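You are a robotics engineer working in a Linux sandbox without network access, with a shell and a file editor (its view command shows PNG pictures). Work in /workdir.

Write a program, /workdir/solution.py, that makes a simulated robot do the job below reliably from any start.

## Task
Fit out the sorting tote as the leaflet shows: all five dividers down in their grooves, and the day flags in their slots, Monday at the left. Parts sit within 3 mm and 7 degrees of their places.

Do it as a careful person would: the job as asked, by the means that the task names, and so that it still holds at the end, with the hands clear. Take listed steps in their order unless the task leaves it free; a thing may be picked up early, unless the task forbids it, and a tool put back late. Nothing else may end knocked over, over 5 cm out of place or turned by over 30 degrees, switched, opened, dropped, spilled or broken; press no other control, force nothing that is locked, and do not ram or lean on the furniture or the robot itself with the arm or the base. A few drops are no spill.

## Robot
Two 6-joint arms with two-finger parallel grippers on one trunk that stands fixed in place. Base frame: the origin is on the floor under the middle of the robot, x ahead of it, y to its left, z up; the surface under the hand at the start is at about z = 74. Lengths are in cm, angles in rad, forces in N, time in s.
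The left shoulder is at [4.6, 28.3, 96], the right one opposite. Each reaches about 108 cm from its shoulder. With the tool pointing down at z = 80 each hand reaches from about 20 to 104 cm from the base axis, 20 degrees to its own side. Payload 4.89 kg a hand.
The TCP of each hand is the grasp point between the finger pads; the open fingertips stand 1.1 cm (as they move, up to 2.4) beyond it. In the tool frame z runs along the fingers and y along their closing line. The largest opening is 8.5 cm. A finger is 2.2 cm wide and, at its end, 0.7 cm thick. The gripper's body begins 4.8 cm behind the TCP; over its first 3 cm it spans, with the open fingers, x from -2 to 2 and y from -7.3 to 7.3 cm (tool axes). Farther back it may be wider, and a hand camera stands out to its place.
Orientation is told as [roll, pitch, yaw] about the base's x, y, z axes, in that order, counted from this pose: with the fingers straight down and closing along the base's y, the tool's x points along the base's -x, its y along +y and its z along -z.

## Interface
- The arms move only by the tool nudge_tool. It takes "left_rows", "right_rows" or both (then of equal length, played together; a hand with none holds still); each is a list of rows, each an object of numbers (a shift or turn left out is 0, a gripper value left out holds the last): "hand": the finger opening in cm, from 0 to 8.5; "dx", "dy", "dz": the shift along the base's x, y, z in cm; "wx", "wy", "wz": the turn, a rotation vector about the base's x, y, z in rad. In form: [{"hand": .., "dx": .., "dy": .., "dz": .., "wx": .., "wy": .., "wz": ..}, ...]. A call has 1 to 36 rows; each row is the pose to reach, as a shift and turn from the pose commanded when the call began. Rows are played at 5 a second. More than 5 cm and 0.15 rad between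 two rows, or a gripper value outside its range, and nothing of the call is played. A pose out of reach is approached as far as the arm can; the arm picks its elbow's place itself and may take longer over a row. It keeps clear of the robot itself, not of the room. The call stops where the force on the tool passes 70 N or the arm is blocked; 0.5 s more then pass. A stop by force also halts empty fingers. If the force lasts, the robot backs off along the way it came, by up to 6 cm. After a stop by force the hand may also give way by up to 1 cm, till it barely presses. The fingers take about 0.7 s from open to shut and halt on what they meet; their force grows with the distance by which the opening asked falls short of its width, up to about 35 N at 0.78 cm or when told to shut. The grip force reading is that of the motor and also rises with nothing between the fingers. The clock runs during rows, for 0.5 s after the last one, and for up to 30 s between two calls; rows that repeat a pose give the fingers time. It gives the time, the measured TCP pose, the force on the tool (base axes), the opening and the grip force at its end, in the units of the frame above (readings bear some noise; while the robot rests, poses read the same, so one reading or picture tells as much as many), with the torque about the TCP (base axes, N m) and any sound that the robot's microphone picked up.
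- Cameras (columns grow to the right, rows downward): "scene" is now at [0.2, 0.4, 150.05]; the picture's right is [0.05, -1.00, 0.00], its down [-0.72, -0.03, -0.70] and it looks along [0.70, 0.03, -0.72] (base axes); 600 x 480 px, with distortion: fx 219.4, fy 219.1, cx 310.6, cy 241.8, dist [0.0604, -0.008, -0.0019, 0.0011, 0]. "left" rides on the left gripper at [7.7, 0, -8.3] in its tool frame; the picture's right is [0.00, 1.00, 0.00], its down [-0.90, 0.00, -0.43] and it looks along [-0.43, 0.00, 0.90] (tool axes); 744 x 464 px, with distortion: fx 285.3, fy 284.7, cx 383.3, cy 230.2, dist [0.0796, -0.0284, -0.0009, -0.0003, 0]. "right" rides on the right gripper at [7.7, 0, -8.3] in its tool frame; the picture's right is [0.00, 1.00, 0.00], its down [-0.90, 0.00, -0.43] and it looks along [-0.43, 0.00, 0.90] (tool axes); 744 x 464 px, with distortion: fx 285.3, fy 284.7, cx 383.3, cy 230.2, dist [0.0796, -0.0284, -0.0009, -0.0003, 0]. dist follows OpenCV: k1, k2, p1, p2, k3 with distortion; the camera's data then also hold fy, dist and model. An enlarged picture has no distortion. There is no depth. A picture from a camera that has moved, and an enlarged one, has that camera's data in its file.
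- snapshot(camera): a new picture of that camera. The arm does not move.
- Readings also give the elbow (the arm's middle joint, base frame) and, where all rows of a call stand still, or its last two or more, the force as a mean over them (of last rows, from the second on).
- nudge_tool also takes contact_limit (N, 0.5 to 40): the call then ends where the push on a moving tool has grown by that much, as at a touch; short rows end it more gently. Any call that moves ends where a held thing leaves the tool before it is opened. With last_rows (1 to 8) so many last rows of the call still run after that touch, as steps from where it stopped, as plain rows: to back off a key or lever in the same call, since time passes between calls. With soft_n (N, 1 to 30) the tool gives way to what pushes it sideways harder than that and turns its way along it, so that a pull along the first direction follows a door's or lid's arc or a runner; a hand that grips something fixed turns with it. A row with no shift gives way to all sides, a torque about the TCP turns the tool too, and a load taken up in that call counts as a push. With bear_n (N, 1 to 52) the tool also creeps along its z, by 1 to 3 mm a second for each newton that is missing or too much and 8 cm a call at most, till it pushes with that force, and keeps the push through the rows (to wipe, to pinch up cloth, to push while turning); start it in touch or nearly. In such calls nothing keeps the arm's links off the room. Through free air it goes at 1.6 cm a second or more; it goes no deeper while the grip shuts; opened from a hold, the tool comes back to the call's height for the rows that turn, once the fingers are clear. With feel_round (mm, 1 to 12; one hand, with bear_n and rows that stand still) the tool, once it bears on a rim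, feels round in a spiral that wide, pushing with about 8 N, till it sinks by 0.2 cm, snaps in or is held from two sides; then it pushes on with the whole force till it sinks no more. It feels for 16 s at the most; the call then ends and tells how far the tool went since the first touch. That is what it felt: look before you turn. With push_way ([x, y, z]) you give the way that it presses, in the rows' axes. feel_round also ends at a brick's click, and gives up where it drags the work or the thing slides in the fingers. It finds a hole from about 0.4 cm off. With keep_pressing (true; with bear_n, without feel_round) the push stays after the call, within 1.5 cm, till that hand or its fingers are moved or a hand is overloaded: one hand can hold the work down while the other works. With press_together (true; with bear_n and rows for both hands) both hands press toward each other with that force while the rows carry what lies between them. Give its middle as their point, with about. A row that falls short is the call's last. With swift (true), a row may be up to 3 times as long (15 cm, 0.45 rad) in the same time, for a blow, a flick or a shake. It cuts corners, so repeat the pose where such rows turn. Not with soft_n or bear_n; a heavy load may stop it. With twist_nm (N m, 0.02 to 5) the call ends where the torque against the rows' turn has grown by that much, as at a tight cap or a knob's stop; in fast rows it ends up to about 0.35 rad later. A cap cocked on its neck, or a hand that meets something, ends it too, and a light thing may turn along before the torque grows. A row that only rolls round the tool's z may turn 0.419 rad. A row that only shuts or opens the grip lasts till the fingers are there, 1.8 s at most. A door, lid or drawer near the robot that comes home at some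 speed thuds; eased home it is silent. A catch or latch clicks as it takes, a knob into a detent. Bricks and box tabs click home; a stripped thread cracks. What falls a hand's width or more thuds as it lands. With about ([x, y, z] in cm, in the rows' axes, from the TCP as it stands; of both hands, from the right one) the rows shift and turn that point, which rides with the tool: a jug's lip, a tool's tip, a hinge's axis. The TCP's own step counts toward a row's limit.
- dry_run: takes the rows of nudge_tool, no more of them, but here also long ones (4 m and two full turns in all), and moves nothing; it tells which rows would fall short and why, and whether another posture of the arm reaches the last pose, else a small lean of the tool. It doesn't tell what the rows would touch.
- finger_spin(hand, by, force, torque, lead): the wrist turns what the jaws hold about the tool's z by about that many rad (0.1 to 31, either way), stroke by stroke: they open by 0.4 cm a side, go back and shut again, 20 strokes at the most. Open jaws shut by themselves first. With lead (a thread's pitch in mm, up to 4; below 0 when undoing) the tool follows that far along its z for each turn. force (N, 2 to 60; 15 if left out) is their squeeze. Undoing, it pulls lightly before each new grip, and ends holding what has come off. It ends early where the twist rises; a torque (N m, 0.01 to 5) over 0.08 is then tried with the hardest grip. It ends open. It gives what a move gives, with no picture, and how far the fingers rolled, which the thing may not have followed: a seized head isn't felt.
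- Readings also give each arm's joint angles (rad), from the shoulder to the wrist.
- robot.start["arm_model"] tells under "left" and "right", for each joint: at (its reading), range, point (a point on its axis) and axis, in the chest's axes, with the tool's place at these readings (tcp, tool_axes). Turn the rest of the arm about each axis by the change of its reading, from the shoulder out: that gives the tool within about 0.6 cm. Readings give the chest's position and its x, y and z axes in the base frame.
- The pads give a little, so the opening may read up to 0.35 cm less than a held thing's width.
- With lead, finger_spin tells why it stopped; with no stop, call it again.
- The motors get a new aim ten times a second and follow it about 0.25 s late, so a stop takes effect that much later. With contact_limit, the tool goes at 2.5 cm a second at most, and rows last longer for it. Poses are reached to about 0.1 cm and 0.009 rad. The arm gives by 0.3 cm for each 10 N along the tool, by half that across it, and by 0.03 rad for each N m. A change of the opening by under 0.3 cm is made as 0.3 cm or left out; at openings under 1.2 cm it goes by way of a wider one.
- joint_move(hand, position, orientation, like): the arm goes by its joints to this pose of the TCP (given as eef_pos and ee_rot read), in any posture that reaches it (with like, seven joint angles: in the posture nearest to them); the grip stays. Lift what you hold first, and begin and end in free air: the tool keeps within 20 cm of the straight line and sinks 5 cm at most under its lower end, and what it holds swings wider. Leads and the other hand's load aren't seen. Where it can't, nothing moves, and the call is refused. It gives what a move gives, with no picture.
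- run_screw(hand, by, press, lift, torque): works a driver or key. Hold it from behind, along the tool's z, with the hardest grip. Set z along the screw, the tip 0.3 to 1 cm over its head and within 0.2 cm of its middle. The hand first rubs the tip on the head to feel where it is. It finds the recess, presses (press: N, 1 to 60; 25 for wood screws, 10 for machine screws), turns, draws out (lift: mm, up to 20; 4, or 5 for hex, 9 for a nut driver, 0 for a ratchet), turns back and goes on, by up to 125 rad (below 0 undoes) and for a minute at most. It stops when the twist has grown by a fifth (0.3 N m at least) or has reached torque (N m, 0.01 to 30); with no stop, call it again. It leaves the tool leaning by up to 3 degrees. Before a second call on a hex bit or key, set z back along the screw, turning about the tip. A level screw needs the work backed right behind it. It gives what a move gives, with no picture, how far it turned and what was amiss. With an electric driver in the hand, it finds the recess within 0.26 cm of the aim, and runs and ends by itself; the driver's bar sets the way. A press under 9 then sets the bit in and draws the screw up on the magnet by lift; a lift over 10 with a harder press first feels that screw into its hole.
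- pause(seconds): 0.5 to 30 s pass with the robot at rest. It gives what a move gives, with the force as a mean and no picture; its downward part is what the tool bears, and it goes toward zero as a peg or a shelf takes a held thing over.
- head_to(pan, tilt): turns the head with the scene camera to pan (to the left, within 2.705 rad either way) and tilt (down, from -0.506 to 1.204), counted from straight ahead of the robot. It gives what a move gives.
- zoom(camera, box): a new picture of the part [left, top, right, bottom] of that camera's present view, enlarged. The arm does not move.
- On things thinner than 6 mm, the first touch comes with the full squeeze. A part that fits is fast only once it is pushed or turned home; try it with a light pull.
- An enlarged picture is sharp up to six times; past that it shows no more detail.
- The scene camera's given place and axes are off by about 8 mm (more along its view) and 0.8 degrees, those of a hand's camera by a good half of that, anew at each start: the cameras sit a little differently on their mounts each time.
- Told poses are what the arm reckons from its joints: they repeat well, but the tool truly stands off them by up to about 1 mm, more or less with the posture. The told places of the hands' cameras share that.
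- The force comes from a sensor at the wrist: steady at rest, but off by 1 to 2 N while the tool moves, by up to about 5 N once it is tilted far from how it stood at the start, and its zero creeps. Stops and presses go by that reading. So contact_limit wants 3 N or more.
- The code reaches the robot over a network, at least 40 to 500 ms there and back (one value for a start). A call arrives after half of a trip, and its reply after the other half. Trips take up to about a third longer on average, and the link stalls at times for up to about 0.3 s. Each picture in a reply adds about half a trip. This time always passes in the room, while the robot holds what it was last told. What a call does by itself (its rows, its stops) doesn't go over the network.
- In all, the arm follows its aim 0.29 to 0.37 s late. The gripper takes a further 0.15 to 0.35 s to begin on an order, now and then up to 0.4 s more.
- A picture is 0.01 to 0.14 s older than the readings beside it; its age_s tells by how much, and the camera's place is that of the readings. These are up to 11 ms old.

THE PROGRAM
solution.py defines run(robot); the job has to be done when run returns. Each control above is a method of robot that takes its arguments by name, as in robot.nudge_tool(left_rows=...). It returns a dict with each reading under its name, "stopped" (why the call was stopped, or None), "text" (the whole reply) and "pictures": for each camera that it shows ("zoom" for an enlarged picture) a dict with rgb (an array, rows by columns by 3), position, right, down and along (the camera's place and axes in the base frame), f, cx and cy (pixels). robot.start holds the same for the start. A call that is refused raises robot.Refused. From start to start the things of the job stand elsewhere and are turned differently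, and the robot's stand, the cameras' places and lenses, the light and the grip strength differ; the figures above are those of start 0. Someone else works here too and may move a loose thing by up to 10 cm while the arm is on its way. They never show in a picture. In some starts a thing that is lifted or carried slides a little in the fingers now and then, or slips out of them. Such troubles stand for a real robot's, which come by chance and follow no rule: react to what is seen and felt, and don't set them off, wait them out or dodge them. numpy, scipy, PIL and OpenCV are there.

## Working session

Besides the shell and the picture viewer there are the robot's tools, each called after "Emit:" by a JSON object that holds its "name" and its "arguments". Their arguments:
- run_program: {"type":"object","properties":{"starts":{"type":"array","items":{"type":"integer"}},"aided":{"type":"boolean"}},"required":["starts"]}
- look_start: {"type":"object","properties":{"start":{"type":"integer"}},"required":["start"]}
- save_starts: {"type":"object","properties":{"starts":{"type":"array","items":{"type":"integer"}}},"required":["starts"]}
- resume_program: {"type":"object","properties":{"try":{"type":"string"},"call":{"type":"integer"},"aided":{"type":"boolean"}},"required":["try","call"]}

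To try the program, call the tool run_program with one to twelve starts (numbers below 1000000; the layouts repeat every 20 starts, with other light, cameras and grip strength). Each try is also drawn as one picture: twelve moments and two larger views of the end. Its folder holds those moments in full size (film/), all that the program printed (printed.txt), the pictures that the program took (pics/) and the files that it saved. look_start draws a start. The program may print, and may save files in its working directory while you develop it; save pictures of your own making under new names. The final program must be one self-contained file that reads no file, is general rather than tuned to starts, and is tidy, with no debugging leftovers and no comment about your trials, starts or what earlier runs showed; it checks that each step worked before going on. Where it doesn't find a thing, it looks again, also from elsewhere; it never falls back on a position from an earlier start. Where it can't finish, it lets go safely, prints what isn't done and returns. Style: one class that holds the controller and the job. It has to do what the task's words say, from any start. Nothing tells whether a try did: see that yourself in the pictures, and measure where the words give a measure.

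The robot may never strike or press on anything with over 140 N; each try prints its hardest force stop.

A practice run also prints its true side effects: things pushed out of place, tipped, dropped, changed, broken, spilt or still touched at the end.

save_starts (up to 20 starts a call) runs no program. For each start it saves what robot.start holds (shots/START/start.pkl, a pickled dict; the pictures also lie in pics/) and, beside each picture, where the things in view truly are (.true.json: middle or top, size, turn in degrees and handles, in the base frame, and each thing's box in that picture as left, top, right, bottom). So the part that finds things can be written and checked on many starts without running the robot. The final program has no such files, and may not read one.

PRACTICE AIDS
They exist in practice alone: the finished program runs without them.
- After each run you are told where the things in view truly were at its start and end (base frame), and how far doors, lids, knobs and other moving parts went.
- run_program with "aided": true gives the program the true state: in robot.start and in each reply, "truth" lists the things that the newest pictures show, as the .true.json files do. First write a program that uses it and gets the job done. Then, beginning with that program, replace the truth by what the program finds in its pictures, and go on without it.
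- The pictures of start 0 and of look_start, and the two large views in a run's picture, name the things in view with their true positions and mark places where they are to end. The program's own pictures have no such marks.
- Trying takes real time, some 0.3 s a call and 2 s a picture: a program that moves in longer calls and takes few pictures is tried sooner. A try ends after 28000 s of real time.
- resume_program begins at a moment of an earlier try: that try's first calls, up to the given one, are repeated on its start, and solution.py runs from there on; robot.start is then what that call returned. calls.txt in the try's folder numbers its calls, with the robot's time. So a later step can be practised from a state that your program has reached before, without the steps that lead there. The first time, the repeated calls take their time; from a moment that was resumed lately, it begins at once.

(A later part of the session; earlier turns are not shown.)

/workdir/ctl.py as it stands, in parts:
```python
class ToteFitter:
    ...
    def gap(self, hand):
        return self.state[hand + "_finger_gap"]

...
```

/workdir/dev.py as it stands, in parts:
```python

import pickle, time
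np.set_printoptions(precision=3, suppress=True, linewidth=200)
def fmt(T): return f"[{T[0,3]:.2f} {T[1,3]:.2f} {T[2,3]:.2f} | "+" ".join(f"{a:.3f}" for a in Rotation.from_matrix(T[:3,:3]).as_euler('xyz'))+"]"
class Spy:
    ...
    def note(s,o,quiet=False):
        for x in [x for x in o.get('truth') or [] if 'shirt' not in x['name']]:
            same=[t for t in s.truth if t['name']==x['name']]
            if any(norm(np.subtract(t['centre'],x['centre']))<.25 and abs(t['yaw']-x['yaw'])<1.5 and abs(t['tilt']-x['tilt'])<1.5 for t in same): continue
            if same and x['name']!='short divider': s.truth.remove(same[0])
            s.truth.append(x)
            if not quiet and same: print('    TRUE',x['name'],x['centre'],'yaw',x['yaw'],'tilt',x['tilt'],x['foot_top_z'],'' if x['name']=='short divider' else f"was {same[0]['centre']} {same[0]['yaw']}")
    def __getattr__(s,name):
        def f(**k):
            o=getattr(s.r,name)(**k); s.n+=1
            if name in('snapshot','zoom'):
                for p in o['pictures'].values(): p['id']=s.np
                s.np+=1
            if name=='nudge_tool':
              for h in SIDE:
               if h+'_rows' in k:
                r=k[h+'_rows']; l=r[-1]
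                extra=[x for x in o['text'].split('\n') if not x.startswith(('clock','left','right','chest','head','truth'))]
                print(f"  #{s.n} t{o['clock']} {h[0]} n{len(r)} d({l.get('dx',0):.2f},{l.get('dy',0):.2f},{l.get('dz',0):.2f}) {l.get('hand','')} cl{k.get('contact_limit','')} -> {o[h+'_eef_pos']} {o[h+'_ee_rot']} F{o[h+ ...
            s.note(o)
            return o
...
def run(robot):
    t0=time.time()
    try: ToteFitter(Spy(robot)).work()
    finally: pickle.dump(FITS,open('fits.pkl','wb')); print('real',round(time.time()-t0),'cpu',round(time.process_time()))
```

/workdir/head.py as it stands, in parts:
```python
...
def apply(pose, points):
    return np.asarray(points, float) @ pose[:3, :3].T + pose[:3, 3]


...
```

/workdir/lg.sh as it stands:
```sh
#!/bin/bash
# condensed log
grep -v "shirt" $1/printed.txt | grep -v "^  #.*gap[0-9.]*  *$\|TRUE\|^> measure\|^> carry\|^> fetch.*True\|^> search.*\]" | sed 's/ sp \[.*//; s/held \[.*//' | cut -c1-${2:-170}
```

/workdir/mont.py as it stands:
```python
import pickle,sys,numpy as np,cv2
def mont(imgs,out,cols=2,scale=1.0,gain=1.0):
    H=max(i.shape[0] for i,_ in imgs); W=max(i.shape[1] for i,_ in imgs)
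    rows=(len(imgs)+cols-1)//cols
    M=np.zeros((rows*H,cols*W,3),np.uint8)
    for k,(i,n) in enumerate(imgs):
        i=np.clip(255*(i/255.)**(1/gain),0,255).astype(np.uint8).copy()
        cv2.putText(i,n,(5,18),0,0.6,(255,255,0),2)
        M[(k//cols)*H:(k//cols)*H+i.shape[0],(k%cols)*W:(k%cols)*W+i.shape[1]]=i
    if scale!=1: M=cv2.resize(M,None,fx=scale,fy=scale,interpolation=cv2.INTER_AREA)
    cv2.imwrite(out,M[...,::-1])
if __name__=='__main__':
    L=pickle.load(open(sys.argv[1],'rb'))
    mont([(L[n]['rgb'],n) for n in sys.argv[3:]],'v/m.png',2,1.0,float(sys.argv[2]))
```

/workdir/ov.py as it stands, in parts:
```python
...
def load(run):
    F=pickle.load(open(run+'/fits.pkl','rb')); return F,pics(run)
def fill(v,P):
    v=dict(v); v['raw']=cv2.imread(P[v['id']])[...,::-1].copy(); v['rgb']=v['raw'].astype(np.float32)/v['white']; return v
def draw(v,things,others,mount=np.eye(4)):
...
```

```bash
cd /workdir; python3 - <<'E'
s=open('dev.py').read()
s=s.replace("import pickle, time\n","import pickle, time, builtins\nLOG=open('log.txt','w')\ndef log(*a): builtins.print(*a,file=LOG,flush=True)\n")
s=s.replace("print(","log(").replace("builtins.log(","builtins.print(")
s=s.replace("if 'shirt' not in x['name']]","if 'shirt' not in x['name'] and 'tilt' in x and 'yaw' in x]")
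s=s.replace("""{'STOP '+o['stopped'] if o['stopped'] else ''} {' / '.join(extra)[:200]}""","""{'STOP '+o['stopped'].split(':')[1][:40] if o['stopped'] and ':' in o['stopped'] else o['stopped'] or ''} {' / '.join(x[:80] for x in extra if not x.startswith('stopped'))}""")
s=s.replace("log('real',","print('real',")
s+="""def print(*a): builtins.print(*a); log(*a)
"""
open('dev.py','w').write(s)
E
sed -i 's#$1/printed.txt#$(ls $1/log.txt $1/printed.txt 2>/dev/null | head -1)#' lg.sh
grep -n "" runs/007_start4/printed.txt | sed -n '/search long/,$p' | sed 's/ sp \[.*//; s/STOP.*/STOP/; s/was \[.*//' | cut -c1-190 | head -48
```

```text
34:> search long divider = [58.13 43.81 74.83 | -0.001 -0.000 -0.134] 
35:  #31 t80.6 l n7 d(0.40,4.43,-11.38) 2.6 cl -> [61.07, 43.38, 87.62] [-0.003, -0.002, -0.129] F[-0.5, 0.5, 0.3] T[-0.06, -0.08, 0.0] gap2.55  
36: fit8 [14] long grey [58.19 43.83 74.84 | -0.002 -0.000 -0.133] d[0.06 0.02 0.01 | -0.001 -0.000 0.001] seen 322 share 1.00 span 0.8
37:  #33 t82.7 l n3 d(-2.90,0.43,-3.49)  cl -> [58.15, 43.88, 84.18] [-0.003, -0.002, -0.129] F[-0.2, 0.1, 0.0] T[0.0, -0.03, 0.0] gap2.55  
38:  #34 t85.5 l n9 d(0.01,-0.02,-3.51)  cl6 -> [58.24, 43.88, 80.67] [-0.003, -0.002, -0.129] F[-0.5, 0.5, 0.5] T[-0.08, -0.05, -0.01] gap2.55  
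39: fit9 [15] long grey [57.98 43.85 74.85 | -0.003 -0.001 -0.132] d[-0.22 -0.01 0.00 | -0.001 -0.000 0.000] seen 138 share 1.00 span 0.3
40:  #36 t87.8 l n1 d(0.00,0.00,0.00) 0.0 cl -> [58.24, 43.88, 80.67] [-0.003, -0.002, -0.138] F[-0.2, 0.5, 0.5] T[-0.05, -0.02, -0.01] gap0.39  
41:  #37 t90.6 l n9 d(0.00,0.00,9.00)  cl -> [58.21, 43.86, 89.62] [-0.003, 0.0, -0.138] F[-0.4, 0.5, -1.0] T[-0.08, 0.0, -0.01] gap0.39  
42:    TRUE long divider [64.2, 43.0, 86.7] yaw -8.0 tilt 0 [83.7, 89.8] 
43:> fetch long divider = True held [-0.27 0.00 -5.82 | 0.000 0.001 0.000]
44:  #38 t92.6 l n5 d(-8.49,0.00,0.00)  cl -> [49.76, 43.87, 89.61] [-0.003, 0.0, -0.138] F[0.0, 0.2, -0.1] T[-0.02, 0.04, -0.02] gap0.39  
45:    TRUE long divider [55.8, 43.0, 86.7] yaw -8.0 tilt 0 [83.7, 89.8] 
46:  #39 t97.4 l n19 d(-0.02,-41.20,0.01)  cl -> [49.67, 2.64, 89.64] [0.004, -0.002, -1.477] F[0.0, 0.9, -0.7] T[-0.11, 0.04, 0.01] gap0.39  
47:    TRUE long divider [50.2, -3.5, 86.8] yaw -85.0 tilt 0 [83.8, 89.8] 
48:  #40 t99.4 l n5 d(8.24,0.01,-0.00)  cl -> [57.9, 2.61, 89.65] [0.004, -0.002, -1.475] F[-0.5, 0.5, -0.2] T[-0.05, -0.03, -0.01] gap0.39  
49:    TRUE long divider [58.5, -3.4, 86.8] yaw -85.0 tilt 0 [83.8, 89.8] 
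50:> carry long divider = True held [-0.27 0.00 -5.82 | 0.000 0.001 0.000]
51:  #41 t101.9 l n8 d(0.01,0.01,-3.41)  cl6 -> [57.95, 2.63, 86.23] [-0.003, 0.0, -1.475] F[-1.0, 0.3, 0.1] T[0.0, -0.11, 0.01] gap0.39  
52:    TRUE long divider [58.5, -3.4, 83.4] yaw -85.0 tilt 0 [80.4, 86.4] 
53:   rel [0.02 -0.00 6.00 | -0.003 0.001 -0.001] want [0.00 0.00 6.00 | 0.000 0.000 0.000]
54: fit10 [16, 17, 18] tote blue [58.77 2.95 74.01 | 0.000 -0.000 0.097] d[0.06 -0.05 0.01 | 0.000 -0.000 -0.000] seen 148 share 1.00 span 0.8
55: fit10 [16, 17, 18] long grey [57.94 2.69 80.40 | -0.004 0.003 -1.476] d[0.21 0.02 -0.01 | -0.001 0.002 -0.001] seen 270 share 0.98 span 0.9
56:> measure long divider = obj held [-0.27 0.00 -5.82 | 0.000 0.001 0.000]
57:  #45 t105.2 l n3 d(0.02,0.14,-0.43)  cl6 -> [57.93, 2.77, 85.83] [0.002, -0.032, -1.475] F[0.3, 0.8, -0.3] T[-0.08, 0.04, -0.01] gap0.39  
58:    TRUE long divider [58.5, -3.4, 83.1] yaw -85.0 tilt 2 [79.7, 86.6] 
59:   rel [0.22 -0.02 5.59 | 0.001 -0.029 -0.002] want [0.19 0.00 5.55 | 0.000 -0.029 0.000]
60:  #46 t107.4 l n6 d(0.00,0.00,-0.95)  cl5 -> [58.01, 2.8, 84.82] [0.002, -0.03, -1.475] F[-0.4, 0.5, -0.2] T[-0.03, -0.04, 0.02] gap0.39  
61:    TRUE long divider [58.6, -3.4, 82.1] yaw -85.0 tilt 2 [78.7, 85.6] 
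62:   rel [0.18 0.06 4.58 | 0.001 -0.027 -0.002] want [0.19 0.00 4.60 | 0.000 -0.029 0.000]
63:  #47 t109.2 l n4 d(-0.02,0.25,0.00)  cl10 -> [57.96, 3.0, 84.84] [0.002, -0.03, -1.475] F[-0.6, 0.6, -0.3] T[-0.03, -0.07, 0.03] gap0.39  
64:    TRUE long divider [58.5, -3.1, 82.1] yaw -85.0 tilt 2 [78.7, 85.6] 
65:   rel [-0.02 0.03 4.60 | 0.001 -0.027 -0.002] want [-0.06 0.00 4.60 | 0.000 -0.029 0.000]
66:  #48 t112.0 l n9 d(-0.01,0.07,-0.45)  cl10 -> [58.0, 3.09, 84.58] [-0.003, -0.016, -1.475] F[-0.3, 0.1, 3.0] T[-0.65, -0.08, -0.01] gap0.39  
67:    TRUE long divider [58.6, -3.0, 81.8] yaw -85.0 tilt 1 [78.5, 85.1] 
68:   rel [-0.19 0.05 4.34 | -0.004 -0.013 -0.002] want [-0.30 0.00 4.15 | 0.000 0.000 0.000]
69:  #49 t114.4 l n7 d(0.00,-0.05,-1.15)  cl7 -> [58.01, 3.08, 83.41] [-0.003, -0.014, -1.475] F[-0.6, 2.0, 3.6] T[-0.57, -0.08, 0.01] gap0.39  
70:    TRUE long divider [58.6, -3.1, 81.1] yaw -85.0 tilt 5 [76.7, 85.5] 
71:   rel [-0.19 0.06 3.17 | -0.004 -0.011 -0.002] want [-0.25 0.00 3.00 | 0.000 0.000 0.000]
72:> enter long divider = True held [-0.06 0.02 -5.83 | -0.001 0.003 -0.001]
73:  #50 t117.4 l n16 d(0.00,0.00,-3.60)  cl12 -> [57.97, 3.07, 81.9] [-0.003, -0.011, -1.475] F[-0.3, 0.7, 0.6] T[-0.26, -0.06, 0.03] gap0.39 STOP
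74:    TRUE long divider [58.6, -3.1, 80.3] yaw -84.0 tilt 11 [74.4, 86.1] 
75:   rel [-0.20 0.02 1.66 | -0.004 -0.008 -0.002] want [-0.25 0.00 -0.60 | 0.000 0.000 0.000]
76:  #51 t120.4 l n10 d(0.00,0.00,4.34)  cl -> [57.94, 3.07, 86.22] [-0.003, -0.002, -1.475] F[-0.5, 0.8, -0.9] T[-0.08, -0.07, 0.0] gap0.39  
77:    TRUE long divider [58.5, -3.0, 84.5] yaw -84.0 tilt 10 [78.8, 90.2] 
78:  #52 t121.8 l n2 d(-0.01,-0.25,0.01)  cl6 -> [57.93, 2.82, 86.24] [0.004, 0.007, -1.468] F[-0.6, 0.5, -0.4] T[-0.04, -0.06, -0.01] gap0.39  
79:    TRUE long divider [58.6, -3.3, 84.5] yaw -84.0 tilt 10 [78.9, 90.1] 
80:   rel [-0.06 -0.01 6.00 | 0.003 0.010 0.006] want [0.00 0.00 6.00 | 0.000 0.000 0.000]
81: fit11 [19, 20, 21] tote blue [58.74 2.96 74.01 | 0.000 -0.000 0.097] d[-0.03 0.01 0.00 | 0.000 -0.000 0.000] seen 148 share 1.00 span 1.0
```

```bash
cd /workdir; cat > slides.py <<'E'
import re,sys,glob,os,numpy as np
from scipy.spatial.transform import Rotation as R
# true pose of the held part in the hand, whenever it changes
for run in sys.argv[1:]:
    f=run+'/log.txt' if os.path.exists(run+'/log.txt') else run+'/printed.txt'
    last=None; H=None
    for l in open(f):
        m=re.match(r'  #(\d+) t(\S+) (\w) n(\d+) d\((.*?)\).*-> (\[.*?\]) (\[.*?\]) F.*gap(\S+)',l)
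        if m: H=m; 
        if m and not .2<float(m[8])<1.2: last=None
        m=re.match(r'    TRUE (.*?) (\[.*?\]) yaw (\S+) tilt (\S+)',l)
        if m and H and .2<float(H[8])<1.2 and ('divider' in m[1] or 'flag' in m[1]) and 'stand' not in m[1]:
            p=R.from_euler('xyz',eval(H[7])).inv().apply(np.array(eval(m[2]))-eval(H[6]))
            if abs(p[1])>.6 or abs(p[0])>6: continue
            if last is not None and np.linalg.norm(p-last)>.22: print(run[5:],m[1],'#'+H[1],'t'+H[2],'d',H[5],'centre in hand',last.round(1),'->',p.round(1),'tilt',m[4])
            if last is None or np.linalg.norm(p-last)>.22: last=p
E
python3 slides.py runs/006_start0 runs/007_start{1,3,4,5,6,7,8,9,10,11,12}
```

```text
007_start3 long divider #51 t104.0 d -0.00,-38.58,0.00 centre in hand [ 0.  -0.  -2.8] -> [ 0.  -0.  -3.4] tilt 1
007_start3 red day flag #192 t332.2 d -0.00,36.98,0.02 centre in hand [ 0.  -0.  -2.4] -> [ 0. -0. -3.] tilt 0
007_start4 long divider #71 t154.9 d 0.00,-0.05,-1.15 centre in hand [ 6.   0.  -0.5] -> [ 5.8  0.  -0.1] tilt 5
007_start4 long divider #72 t157.9 d 0.00,0.00,-3.60 centre in hand [ 5.8  0.  -0.1] -> [5.6 0.  0.5] tilt 11
007_start4 long divider #82 t175.2 d 0.00,-0.05,-1.15 centre in hand [5.6 0.  0.5] -> [ 5.3 -0.   0.9] tilt 6
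007_start4 long divider #83 t178.0 d 0.00,0.00,-3.60 centre in hand [ 5.3 -0.   0.9] -> [ 5.  -0.   1.3] tilt 11
007_start4 long divider #93 t195.5 d 0.00,-0.05,-1.15 centre in hand [ 5.  -0.   1.3] -> [ 4.6 -0.   1.7] tilt 6
007_start4 long divider #94 t198.1 d 0.00,0.00,-3.60 centre in hand [ 4.6 -0.   1.7] -> [ 4.3 -0.   2. ] tilt 11
007_start6 red day flag #182 t357.6 d 10.95,0.00,-0.01 centre in hand [-0.1  0.1 -2.5] -> [-0.1  0.  -2.9] tilt 0
007_start7 long divider #39 t88.2 d -0.00,-39.39,0.02 centre in hand [-0.   0.  -2.8] -> [-0.   0.  -3.5] tilt 0
007_start7 short divider #150 t263.7 d -6.63,0.00,0.00 centre in hand [ 2.   0.  -2.7] -> [ 2. -0. -3.] tilt 3
007_start7 short divider #151 t265.9 d 0.01,-13.55,0.00 centre in hand [ 2. -0. -3.] -> [ 1.9 -0.  -3.3] tilt 6
007_start8 short divider #69 t147.6 d -0.02,0.00,-2.58 centre in hand [ 2.  -0.  -2.8] -> [ 2.   0.  -3.2] tilt 4
007_start8 orange day flag #211 t393.9 d 0.00,36.56,0.00 centre in hand [-0.  -0.1 -2.5] -> [ 0.1 -0.  -3. ] tilt 1
007_start9 long divider #38 t82.2 d -17.31,0.00,0.00 centre in hand [-0.  -0.  -2.8] -> [-0.1  0.  -3.2] tilt 0
007_start9 long divider #39 t86.6 d -0.01,-39.62,0.01 centre in hand [-0.1  0.  -3.2] -> [-0.1  0.1 -3.5] tilt 0
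007_start12 long divider #41 t100.5 d 0.01,-40.53,0.01 centre in hand [ 0.  -0.  -2.8] -> [ 0.   0.  -3.4] tilt 0
007_start12 short divider #152 t301.5 d -9.16,0.00,0.00 centre in hand [ 2.1 -0.1 -2.8] -> [ 2.  -0.1 -3.1] tilt 3
007_start12 short divider #153 t305.1 d 0.00,-27.44,-0.00 centre in hand [ 2.  -0.1 -3.1] -> [ 2.  -0.  -3.3] tilt 6
```

```bash
cd /workdir; grep "fit.*flag green" runs/007_start5/printed.txt | cut -c1-200 | sed -n '1p;4,12p'; cat > ov2.py <<'E'
from ov import *
ims=[]
for a in sys.argv[1:]:
    run,k=a.split(':'); F,P=load('runs/'+run)
    if k[0]=='p': ims.append((cv2.imread(P[int(k[1:])])[...,::-1].copy(),a)); continue
    k,*w=k.split('/'); f=F[int(k)]
    for j,v in enumerate(f['views']):
        if not w or str(j) in w[0]: v=fill(v,P); ims.append((draw(v,f['after'],f['others'],f['mount']),f"{a} p{v['id']}"))
n=len(ims); mont(ims,'v/m.jpg',3 if n>4 else 2,0.7 if n>4 else .9,1.2)
E
python3 ov2.py 007_start5:76 007_start10:65; for s in 1 3 4 5 6 7 8 9 10 11 12; do grep "TRUE.*was" runs/007_start$s/printed.txt | grep -v "divider \[\|day flag" | awk -v s=$s '{print s, $0}' | grep -v "sorting tote" | head -3; done
```

```text
 fit64 [84, 85] flag green [59.25 -33.31 74.88 | 0.000 -0.000 2.123] d[0.35 0.20 -0.02 | 0.000 -0.000 0.052] seen 243 share 0.81 span 1.0 sp [0.04  0.035 0.047 0.003 0.003 0.004]
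 fit67 [84, 85] flag green [80.12 -3.92 74.90 | 0.000 0.000 1.329] d[0.00 0.00 0.00 | 0.000 0.000 -0.000] seen 0 share 0.00 span 0.0 sp [2.    1.    0.05  0.003 0.003 0.3  ]
 fit68 [84, 85] flag green [79.86 -6.05 74.90 | 0.000 0.000 1.229] d[0.00 0.00 0.00 | 0.000 0.000 -0.000] seen 0 share 0.00 span 0.0 sp [2.    1.    0.05  0.003 0.003 0.3  ]
 fit69 [86] flag green [59.24 -33.19 74.89 | -0.001 -0.000 2.117] d[0.10 -0.05 0.01 | -0.001 -0.000 -0.006] seen 141 share 0.97 span 1.0 sp [0.04  0.037 0.045 0.003 0.003 0.004]
 fit70 [87] flag green [59.18 -33.12 74.89 | -0.001 -0.000 2.127] d[0.10 0.01 0.00 | -0.001 0.000 0.010] seen 96 share 0.96 span 1.0 sp [0.046 0.034 0.049 0.003 0.003 0.004]
 fit71 [88, 89, 90] flag green [63.12 0.26 79.94 | -0.001 0.022 1.612] d[0.24 0.05 -0.59 | -0.001 0.020 0.001] seen 99 share 0.95 span 0.4 sp [0.102 0.031 0.14  0.004 0.034 0.005]
 fit72 [91, 92, 93] flag green [63.12 0.07 80.41 | -0.001 0.000 1.614] d[0.04 0.01 -0.08 | -0.000 0.001 0.002] seen 116 share 0.97 span 0.6 sp [0.098 0.031 0.143 0.004 0.032 0.005]
 fit73 [94, 95, 96] flag green [63.14 0.06 80.51 | -0.003 -0.014 1.615] d[0.03 -0.00 0.01 | -0.001 -0.014 0.001] seen 124 share 0.97 span 0.7 sp [0.102 0.03  0.14  0.004 0.033 0.004]
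 fit74 [97, 98, 99] flag green [63.08 0.09 80.49 | 0.006 -0.015 1.607] d[0.05 0.00 -0.02 | -0.000 -0.019 0.001] seen 123 share 0.96 span 0.7 sp [0.095 0.03  0.145 0.004 0.03  0.004]
 fit75 [100, 101, 102] flag green [63.12 0.02 80.54 | -0.003 -0.005 1.608] d[-0.00 -0.00 0.04 | 0.000 -0.008 0.001] seen 116 share 0.94 span 0.7 sp [0.095 0.031 0.144 0.004 0.03  0.004]
```

View /workdir/v/m.jpg

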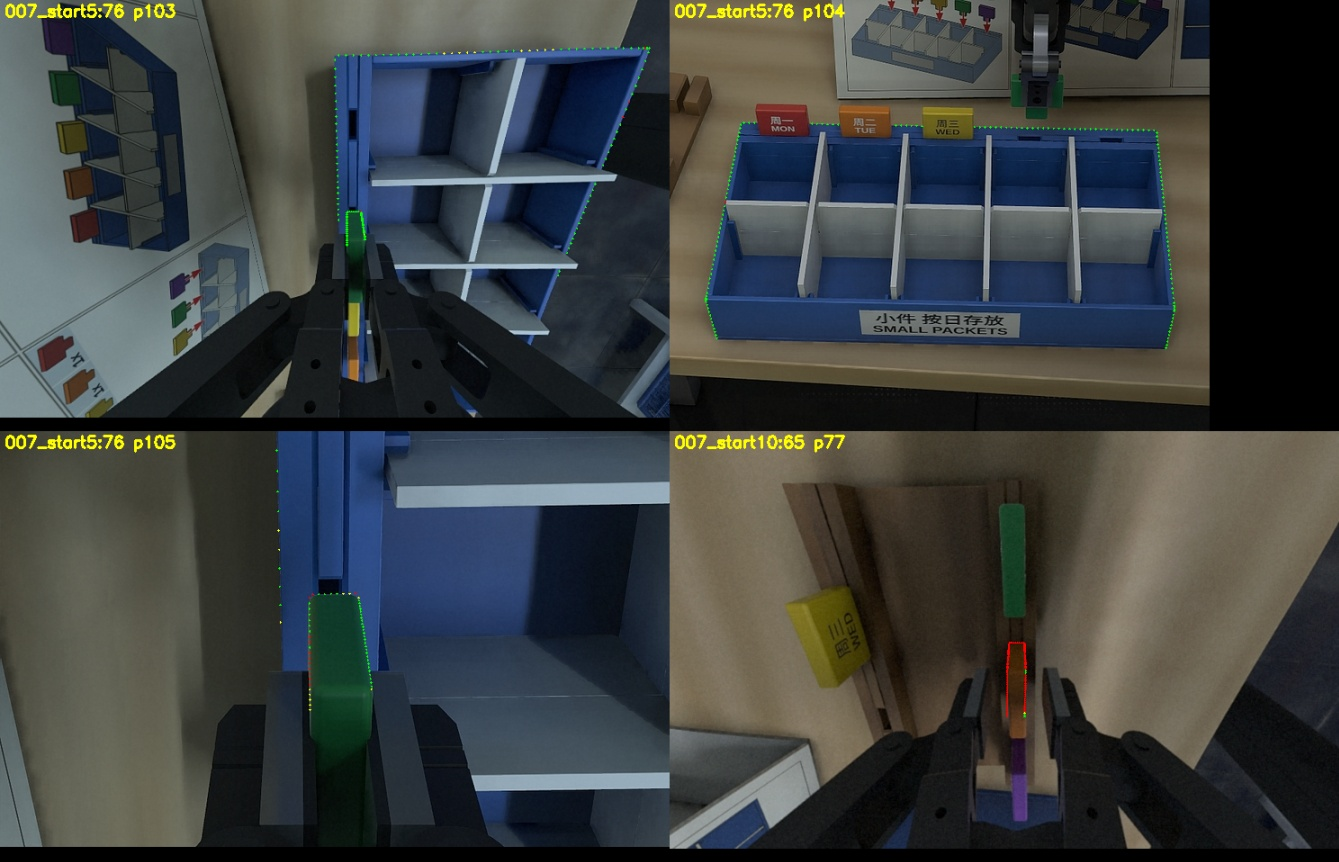

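```bash
cd /workdir && ls && cat build.sh && cat head.py && cat fitting.py
```

```text
__pycache__
build.sh
col.py
ctl.py
dev.py
exp.py
exp2.py
fit1.pkl
fit1.py
fit2.pkl
fit2.py
fitting.py
geo.py
head.py
lg.sh
mont.py
ov.py
ov2.py
pics
rect1.py
runs
search.py
shots
show_truth.py
slides.py
solution.py
start0
t2.py
t_like.py
t_s2.py
t_s3.py
t_s4.py
t_search.py
t_white.py
v
xlib.txt
#!/bin/bash
cd /workdir
if [ "$1" = dev ]; then cat head.py fitting.py search.py ctl.py dev.py $2 > solution.py; else cat head.py fitting.py search.py ctl.py > solution.py; fi
python3 -m py_compile solution.py && wc -l solution.py
"""Fits out the sorting tote: the long divider, the four short ones, then the day flags."""
import itertools

import cv2
import numpy as np
from numpy.linalg import inv, norm
from scipy.ndimage import gaussian_filter1d
from scipy.spatial.transform import Rotation

# Lengths are in cm. A hand's frame has its fingers along -z, closing along y, and its camera
# toward -x. A part's frame has x along it, y through it and its origin in the middle of its foot.
# The tote's frame has x toward the flag rail, y to the left and its origin under its middle.
TABLE = 74.0
RIM, FLOOR, BAY = 5.0, 0.4, 6.19
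GROOVE_X, SLOT_X, FLAG_FOOT = -0.8, 7.2, 3.6
FINGERTIP = 2.4
BOXES = {
    "tote": [(-8.2, -7.8, -15.875, 15.875, 0, RIM), (6.2, 8.2, -15.875, 15.875, 0, RIM),
             (-7.8, 6.2, -15.875, -15.475, 0, RIM), (-7.8, 6.2, 15.475, 15.875, 0, RIM),
             (-7.8, 6.2, -15.475, 15.475, 0, FLOOR)],
    "long": [(-15.44, 15.44, -0.2, 0.2, 0, 3)] + [
        (max(k * BAY - 2.86, -15.44) - (k == -2) * 0.2, min(k * BAY + 2.86, 15.44) + (k == 2) * 0.2,
         -0.2, 0.2, 3, 6) for k in range(-2, 3)],
    "short": [(-6.965, 6.965, -0.2, 0.2, 3, 6), (-6.965, -0.235, -0.2, 0.2, 0, 3),
              (0.235, 6.965, -0.2, 0.2, 0, 3)],
    "flag": [(-1.9, 1.9, -0.4, 0.4, 1.4, 4.2), (-0.8, 0.8, -0.2, 0.2, 0, 1.4)],
}
ROUNDING = {"tote": 0.04, "long": 0.0, "short": 0.0, "flag": 0.1}
# Where the TCP holds a part, and how high over its seat a part waits while it is measured.
HOLD = {"long": (0, 0, 5.8), "short": (-2.1, 0, 5.8), "flag": (0, 0, 4.6)}
HOVER = {"long": 6.0, "short": 6.8, "flag": 3.0}
# What a search looks for: heights of the foot and of a level cut, the cut's size, its clear border.
TOPS = {"tote": (TABLE, TABLE + 4.2, 16.4, 31.75, 5.0), "long": (TABLE + 0.8, TABLE + 6.8, 30.9, 0.4, 0.4),
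        "short": (TABLE + 0.8, TABLE + 6.8, 13.9, 0.4, 0.4), "flag": (TABLE + 0.9, TABLE + 3.9, 3.8, 1.0, 0.8)}
SIDE = {"left": 1, "right": -1}
DAYS = ("red", "orange", "yellow", "green", "purple")
HUE = {"blue": (220, 22), "red": (357, 14), "orange": (25, 12), "yellow": (52, 12),
       "green": (140, 35), "purple": (270, 22)}
WOOD_TINT = np.exp([0.11, 0.0, -0.15])


def frame(position=(0, 0, 0), turn=(0, 0, 0)):
    """A 4 x 4 pose from a position and a rotation vector."""
    pose = np.eye(4)
    pose[:3, :3] = Rotation.from_rotvec(turn).as_matrix()
    pose[:3, 3] = position
    return pose


def upright(x, y, z, yaw=0.0):
    return frame((x, y, z), (0, 0, yaw))


def turn_of(pose):
    return Rotation.from_matrix(pose[:3, :3]).as_rotvec()


def yaw_of(pose):
    return np.arctan2(pose[1, 0], pose[0, 0])


def between(start, goal, share):
    """The pose that lies a share of the way from one pose to another."""
    pose = frame(turn=share * turn_of(goal @ inv(start))) @ start
    pose[:3, 3] = start[:3, 3] + share * (goal[:3, 3] - start[:3, 3])
    return pose


def apply(pose, points):
    return np.asarray(points, float) @ pose[:3, :3].T + pose[:3, 3]


def ramp(value, low, high):
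    return np.clip((value - low) / (high - low), 0, 1)


def project(view, points):
    """Pixels of points given in the camera's frame; far outside for what it cannot see."""
    depth = np.maximum(points[..., 2], 1e-3)
    x, y = points[..., 0] / depth, points[..., 1] / depth
    r2 = x * x + y * y
    k1, k2, p1, p2, k3 = view.get("dist", np.zeros(5))
    gain = 1 + r2 * (k1 + r2 * (k2 + r2 * k3))
    u = view["f"] * (x * gain + 2 * p1 * x * y + p2 * (r2 + 2 * x * x)) + view["cx"]
    v = view.get("fy", view["f"]) * (y * gain + p1 * (r2 + 2 * y * y) + 2 * p2 * x * y) + view["cy"]
    return np.where((r2 < 2.8)[..., None], np.stack([u, v], -1), -1e4)


def sample(image, pixels, method=cv2.INTER_LINEAR):
    pixels = pixels.astype(np.float32)
    return cv2.remap(image, pixels[..., 0], pixels[..., 1], method, borderMode=cv2.BORDER_REPLICATE)


def in_picture(view, pixels, margin=0):
    rows, columns = view["rgb"].shape[:2]
    return ((pixels >= margin) & (pixels <= np.array([columns, rows]) - 1 - margin)).all(-1)


def ray_hits(boxes, eye, points, beyond):
    """Which rays from the eye meet a box before `beyond` times the way to their point."""
    boxes = np.asarray(boxes, float)
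    way = (points - eye)[:, None]
    way = np.where(abs(way) < 1e-9, 1e-9, way)
    low, high = (boxes[:, ::2] - eye) / way, (boxes[:, 1::2] - eye) / way
    enter, leave = np.minimum(low, high).max(-1), np.maximum(low, high).min(-1)
    return ((enter < leave) & (leave > 0) & (enter < beyond)).any(1)


def convex_edges(boxes, step):
    """Points on the outer edges of a set of boxes, each with the normals of its two faces."""
    boxes, axes, found = np.asarray(boxes, float), np.eye(3), []
    for box, along, (first, second) in itertools.product(
            boxes, range(3), itertools.product((0, 1), repeat=2)):
        i, j = (along + 1) % 3, (along + 2) % 3
        length = box[2 * along + 1] - box[2 * along]
        count = max(int(length / step), 5)
        points = axes[i] * box[2 * i + first] + axes[j] * box[2 * j + second] + np.outer(
            box[2 * along] + length * (np.arange(count) + 0.5) / count, axes[along])
        one, two = axes[i] * (2 * first - 1), axes[j] * (2 * second - 1)
        for offset in (one - two, two - one, one + two):
            probe = (points + 0.01 * offset)[:, None]
            points = points[~((probe > boxes[:, ::2]) & (probe < boxes[:, 1::2])).all(-1).any(1)]
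        found += [(point, one, two) for point in points]
    return np.array(found).transpose(1, 0, 2)


def corners(kind, pose):
    return apply(pose, [corner for box in BOXES[kind]
                        for corner in itertools.product(box[:2], box[2:4], box[4:])])


def finger_boxes(gap):
    """Generous boxes round the fingers and the body of a hand, in its frame."""
    inner = gap / 2
    tip = -1.2 - 1.3 * np.sqrt(max(1 - (gap / 8.6) ** 2, 0))
    half = [(-1.35, 1.35, inner - 0.02, inner + 1.6, tip - 0.2, tip + 4),
            (-1.8, 1.8, inner + 0.05, inner + 3.0, tip + 3.6, tip + 6),
            (-2.2, 2.2, 0.3, 7.5, tip + 5.2, 8)]
    return half + [(a, b, -d, -c, e, f) for a, b, c, d, e, f in half] + [(-4, 4, -4, 4, 4.6, 30)]


def likeness(rgb, colour):
    """From 0 to 1: how well white-balanced pixels, with the table's level at 1, show a colour."""
    rgb = np.maximum(rgb, 0).astype(np.float32) + np.float32(0.02)
    if colour == "grey":
        red, blue = np.log(rgb[..., 0] / rgb[..., 1]), np.log(rgb[..., 2] / rgb[..., 1])
        return (ramp(blue - red, -0.22, -0.08) * ramp(blue - red, 0.7, 0.35)
                * ramp(abs(blue + red), 0.5, 0.25) * ramp(rgb[..., 1], 0.25, 0.5))
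    hue, saturation, value = np.moveaxis(cv2.cvtColor(rgb, cv2.COLOR_RGB2HSV), -1, 0)
    middle, width = HUE[colour]
    match = ramp(abs((hue - middle + 180) % 360 - 180), 1.3 * width, 0.6 * width)
    if colour == "blue":
        return match * ramp(saturation, 0.15, 0.45) * ramp(value, 0.1, 0.22)
    if colour == "orange":
        return match * ramp(saturation, 0.45, 0.68) * ramp(value, 0.45, 0.8)
    return match * ramp(saturation, 0.35, 0.6) * ramp(value, 0.15, 0.35)


EDGES = {kind: convex_edges(boxes, {"tote": 0.4, "flag": 0.1}.get(kind, 0.15))
         for kind, boxes in BOXES.items()}


def body(kind, colour, pose, give):
    """A thing to be fitted; `give` tells how far its pose may be off, along and about its axes."""
    return {"kind": kind, "colour": colour, "pose": pose, "give": np.array(give, float)}


def outline(view, camera, thing, others):
    """Points of a thing's outline that a camera should see, their pixels and outward directions."""
    points, one, two = EDGES[thing["kind"]]
    to_camera = inv(camera) @ thing["pose"]
    eye = inv(to_camera)[:3, 3]
    keep = (((eye - points) * one).sum(1) > 0) != (((eye - points) * two).sum(1) > 0)
    if thing["kind"] == "tote":
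        keep &= points[:, 2] > 0.1
    points, along, out = points[keep], np.cross(one, two)[keep], (one + two)[keep]
    corners = points + 0.03 * out
    across = np.cross(along, points - eye)
    across *= np.sign((across * out).sum(1, keepdims=True)) / norm(across, axis=1, keepdims=True)
    points = points + ROUNDING[thing["kind"]] * (across - out)
    pixels = project(view, apply(to_camera, points))
    keep = in_picture(view, pixels, 4)
    keep &= ~ray_hits(BOXES[thing["kind"]], eye, corners, np.inf)
    for pose, boxes in others:
        there = inv(pose) @ thing["pose"]
        keep &= ~ray_hits(boxes, apply(there, eye), apply(there, points), 1.0)
    points, along, out, pixels = points[keep], along[keep], out[keep], pixels[keep]
    tangent = project(view, apply(to_camera, points + 0.02 * along)) - pixels
    normal = tangent[:, ::-1] * (1, -1) / (norm(tangent, axis=1, keepdims=True) + 1e-9)
    outward = project(view, apply(to_camera, points + 0.02 * out)) - pixels
    return points, pixels, normal * np.sign((normal * outward).sum(1, keepdims=True))


def find_edges(view, colour, pixels, normals, reach):
    """How far along each normal the colour ends, in pixels; NaN where it does not within reach."""
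    span = np.ceil(reach.max()) + 5
    steps = np.arange(-span, span + 0.1, 0.5)
    lines = pixels[:, None] + steps[:, None] * normals[:, None]
    sideways = normals[:, None, ::-1] * (1, -1)
    profile = sum(sample(view["rgb"], lines + k * sideways, cv2.INTER_CUBIC) for k in (-1, 0, 1)) / 3
    slope = norm(gaussian_filter1d(profile, 1.8, axis=1, order=1), axis=2)
    like = likeness(gaussian_filter1d(profile, 1.2, axis=1), colour)
    fall = np.roll(like, 5, axis=1) - np.roll(like, -5, axis=1)
    before, after = np.roll(slope, 1, axis=1), np.roll(slope, -1, axis=1)
    allowed = (slope >= before) & (slope > after) & (fall > 0.25) & (slope > 0.008)
    allowed &= (abs(steps) <= reach[:, None]) & in_picture(view, lines, 3)
    score = allowed * fall * np.sqrt(slope) * (1 - 0.5 * (steps / reach[:, None]) ** 2)
    best = (np.arange(len(pixels)), score.argmax(1))
    bend = before[best] - 2 * slope[best] + after[best] - 1e-9
    return np.where(score[best] > 0, steps[best[1]] + 0.25 * (before - after)[best] / bend, np.nan)


def fit_outlines(views, things, reach, others=(), calibrate=False):
    """Moves things, and the cameras as far as they may be off, till the outlines lie on the edges.

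    Each thing gets its new "pose", the pose's "spread", the number of outline points "seen" on an
    edge, their "share" of those in view and the "span" of its length that they cover. Returns the
    correction of the cameras' common mount.
    """
    stations = sorted({view["station"] for view in views})
    give = np.concatenate(
        [thing["give"] for thing in things]
        + [next(view["give"] for view in views if view["station"] == name) for name in stations]
        + [np.array([1, 1, 1, 0.03, 0.03, 0.03]) * calibrate]) + 1e-6
    change = np.zeros(len(give))
    first = [thing["pose"] for thing in things]

    def moved(block):
        return frame(change[6 * block:6 * block + 3], change[6 * block + 3:6 * block + 6])

    mount = len(things) + len(stations)
    for width in [*np.geomspace(reach, min(reach, 0.05), 6), 0.03]:
        slopes, notes = [np.zeros((0, len(give)))], [np.zeros((0, 6))]
        for view, (index, thing) in itertools.product(views, enumerate(things)):
            station = len(things) + stations.index(view["station"])
            camera = view["pose"] @ moved(station) @ moved(mount)
            hiding = [(t["pose"], BOXES[t["kind"]]) for t in things if t is not thing]
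            points, pixels, normals = outline(view, camera, thing, [*hiding, *others, *view["hands"]])
            if len(points) == 0:
                continue
            to_camera = inv(camera) @ thing["pose"]
            local = apply(to_camera, points)
            scale = view["f"] / local[:, 2]
            window = np.clip(width * scale, 2.0, 90)
            pull = np.stack([((project(view, local + 1e-3 * axis) - pixels) * normals).sum(1) * 1e3
                             for axis in np.eye(3)], 1)
            slope = np.zeros((len(points), len(give)))
            own = pull @ to_camera[:3, :3]
            slope[:, 6 * index:6 * index + 6] = np.c_[own, np.cross(points, own)]
            for block in (station, mount):
                slope[:, 6 * block:6 * block + 6] = -np.c_[pull, np.cross(local, pull)]
            slopes.append(slope)
            notes.append(np.stack(np.broadcast_arrays(
                find_edges(view, thing["colour"], pixels, normals, window), np.hypot(0.4, 0.012 * scale),
                window, index, view["judge"], points[:, 0]), 1))
        misses, blur, search, owner, judge, place = np.concatenate(notes).T
        found = np.isfinite(misses)
        slopes, step = np.concatenate(slopes)[found], np.zeros(len(give))
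        for tolerance in (0.5, 0.3, 0.2, 0.15, 0.15):
            rest = misses[found] - slopes @ step
            soft = np.maximum(tolerance * search[found], blur[found])
            weight = 1 / (1 + (rest / soft) ** 2) ** 2 / (1.5 * soft) ** 2
            hessian = slopes.T @ (weight[:, None] * slopes) + np.diag(give ** -2.0)
            step = np.linalg.solve(hessian, slopes.T @ (weight * misses[found]) - change / give ** 2)
        change += step
        for index, thing in enumerate(things):
            thing["pose"] = first[index] @ moved(index)
    good = np.zeros(len(misses), bool)
    good[found] = abs(misses[found] - slopes @ step) < 2.5 * blur[found]
    for view in views:
        view["fitted"] = view["pose"] @ moved(len(things) + stations.index(view["station"])) @ moved(mount)
    spread = np.sqrt(np.diag(inv(hessian)))
    for index, thing in enumerate(things):
        own, length = owner == index, TOPS[thing["kind"]][2]
        thing["seen"] = int((good * own * judge).sum())
        thing["share"] = thing["seen"] / max((own * judge).sum(), 1)
        thing["span"] = np.mean(np.histogram(place[good & own] / length, 10, (-0.5, 0.5))[0] > 1)
        thing["spread"] = spread[6 * index:6 * index + 6]
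    return moved(mount)
```

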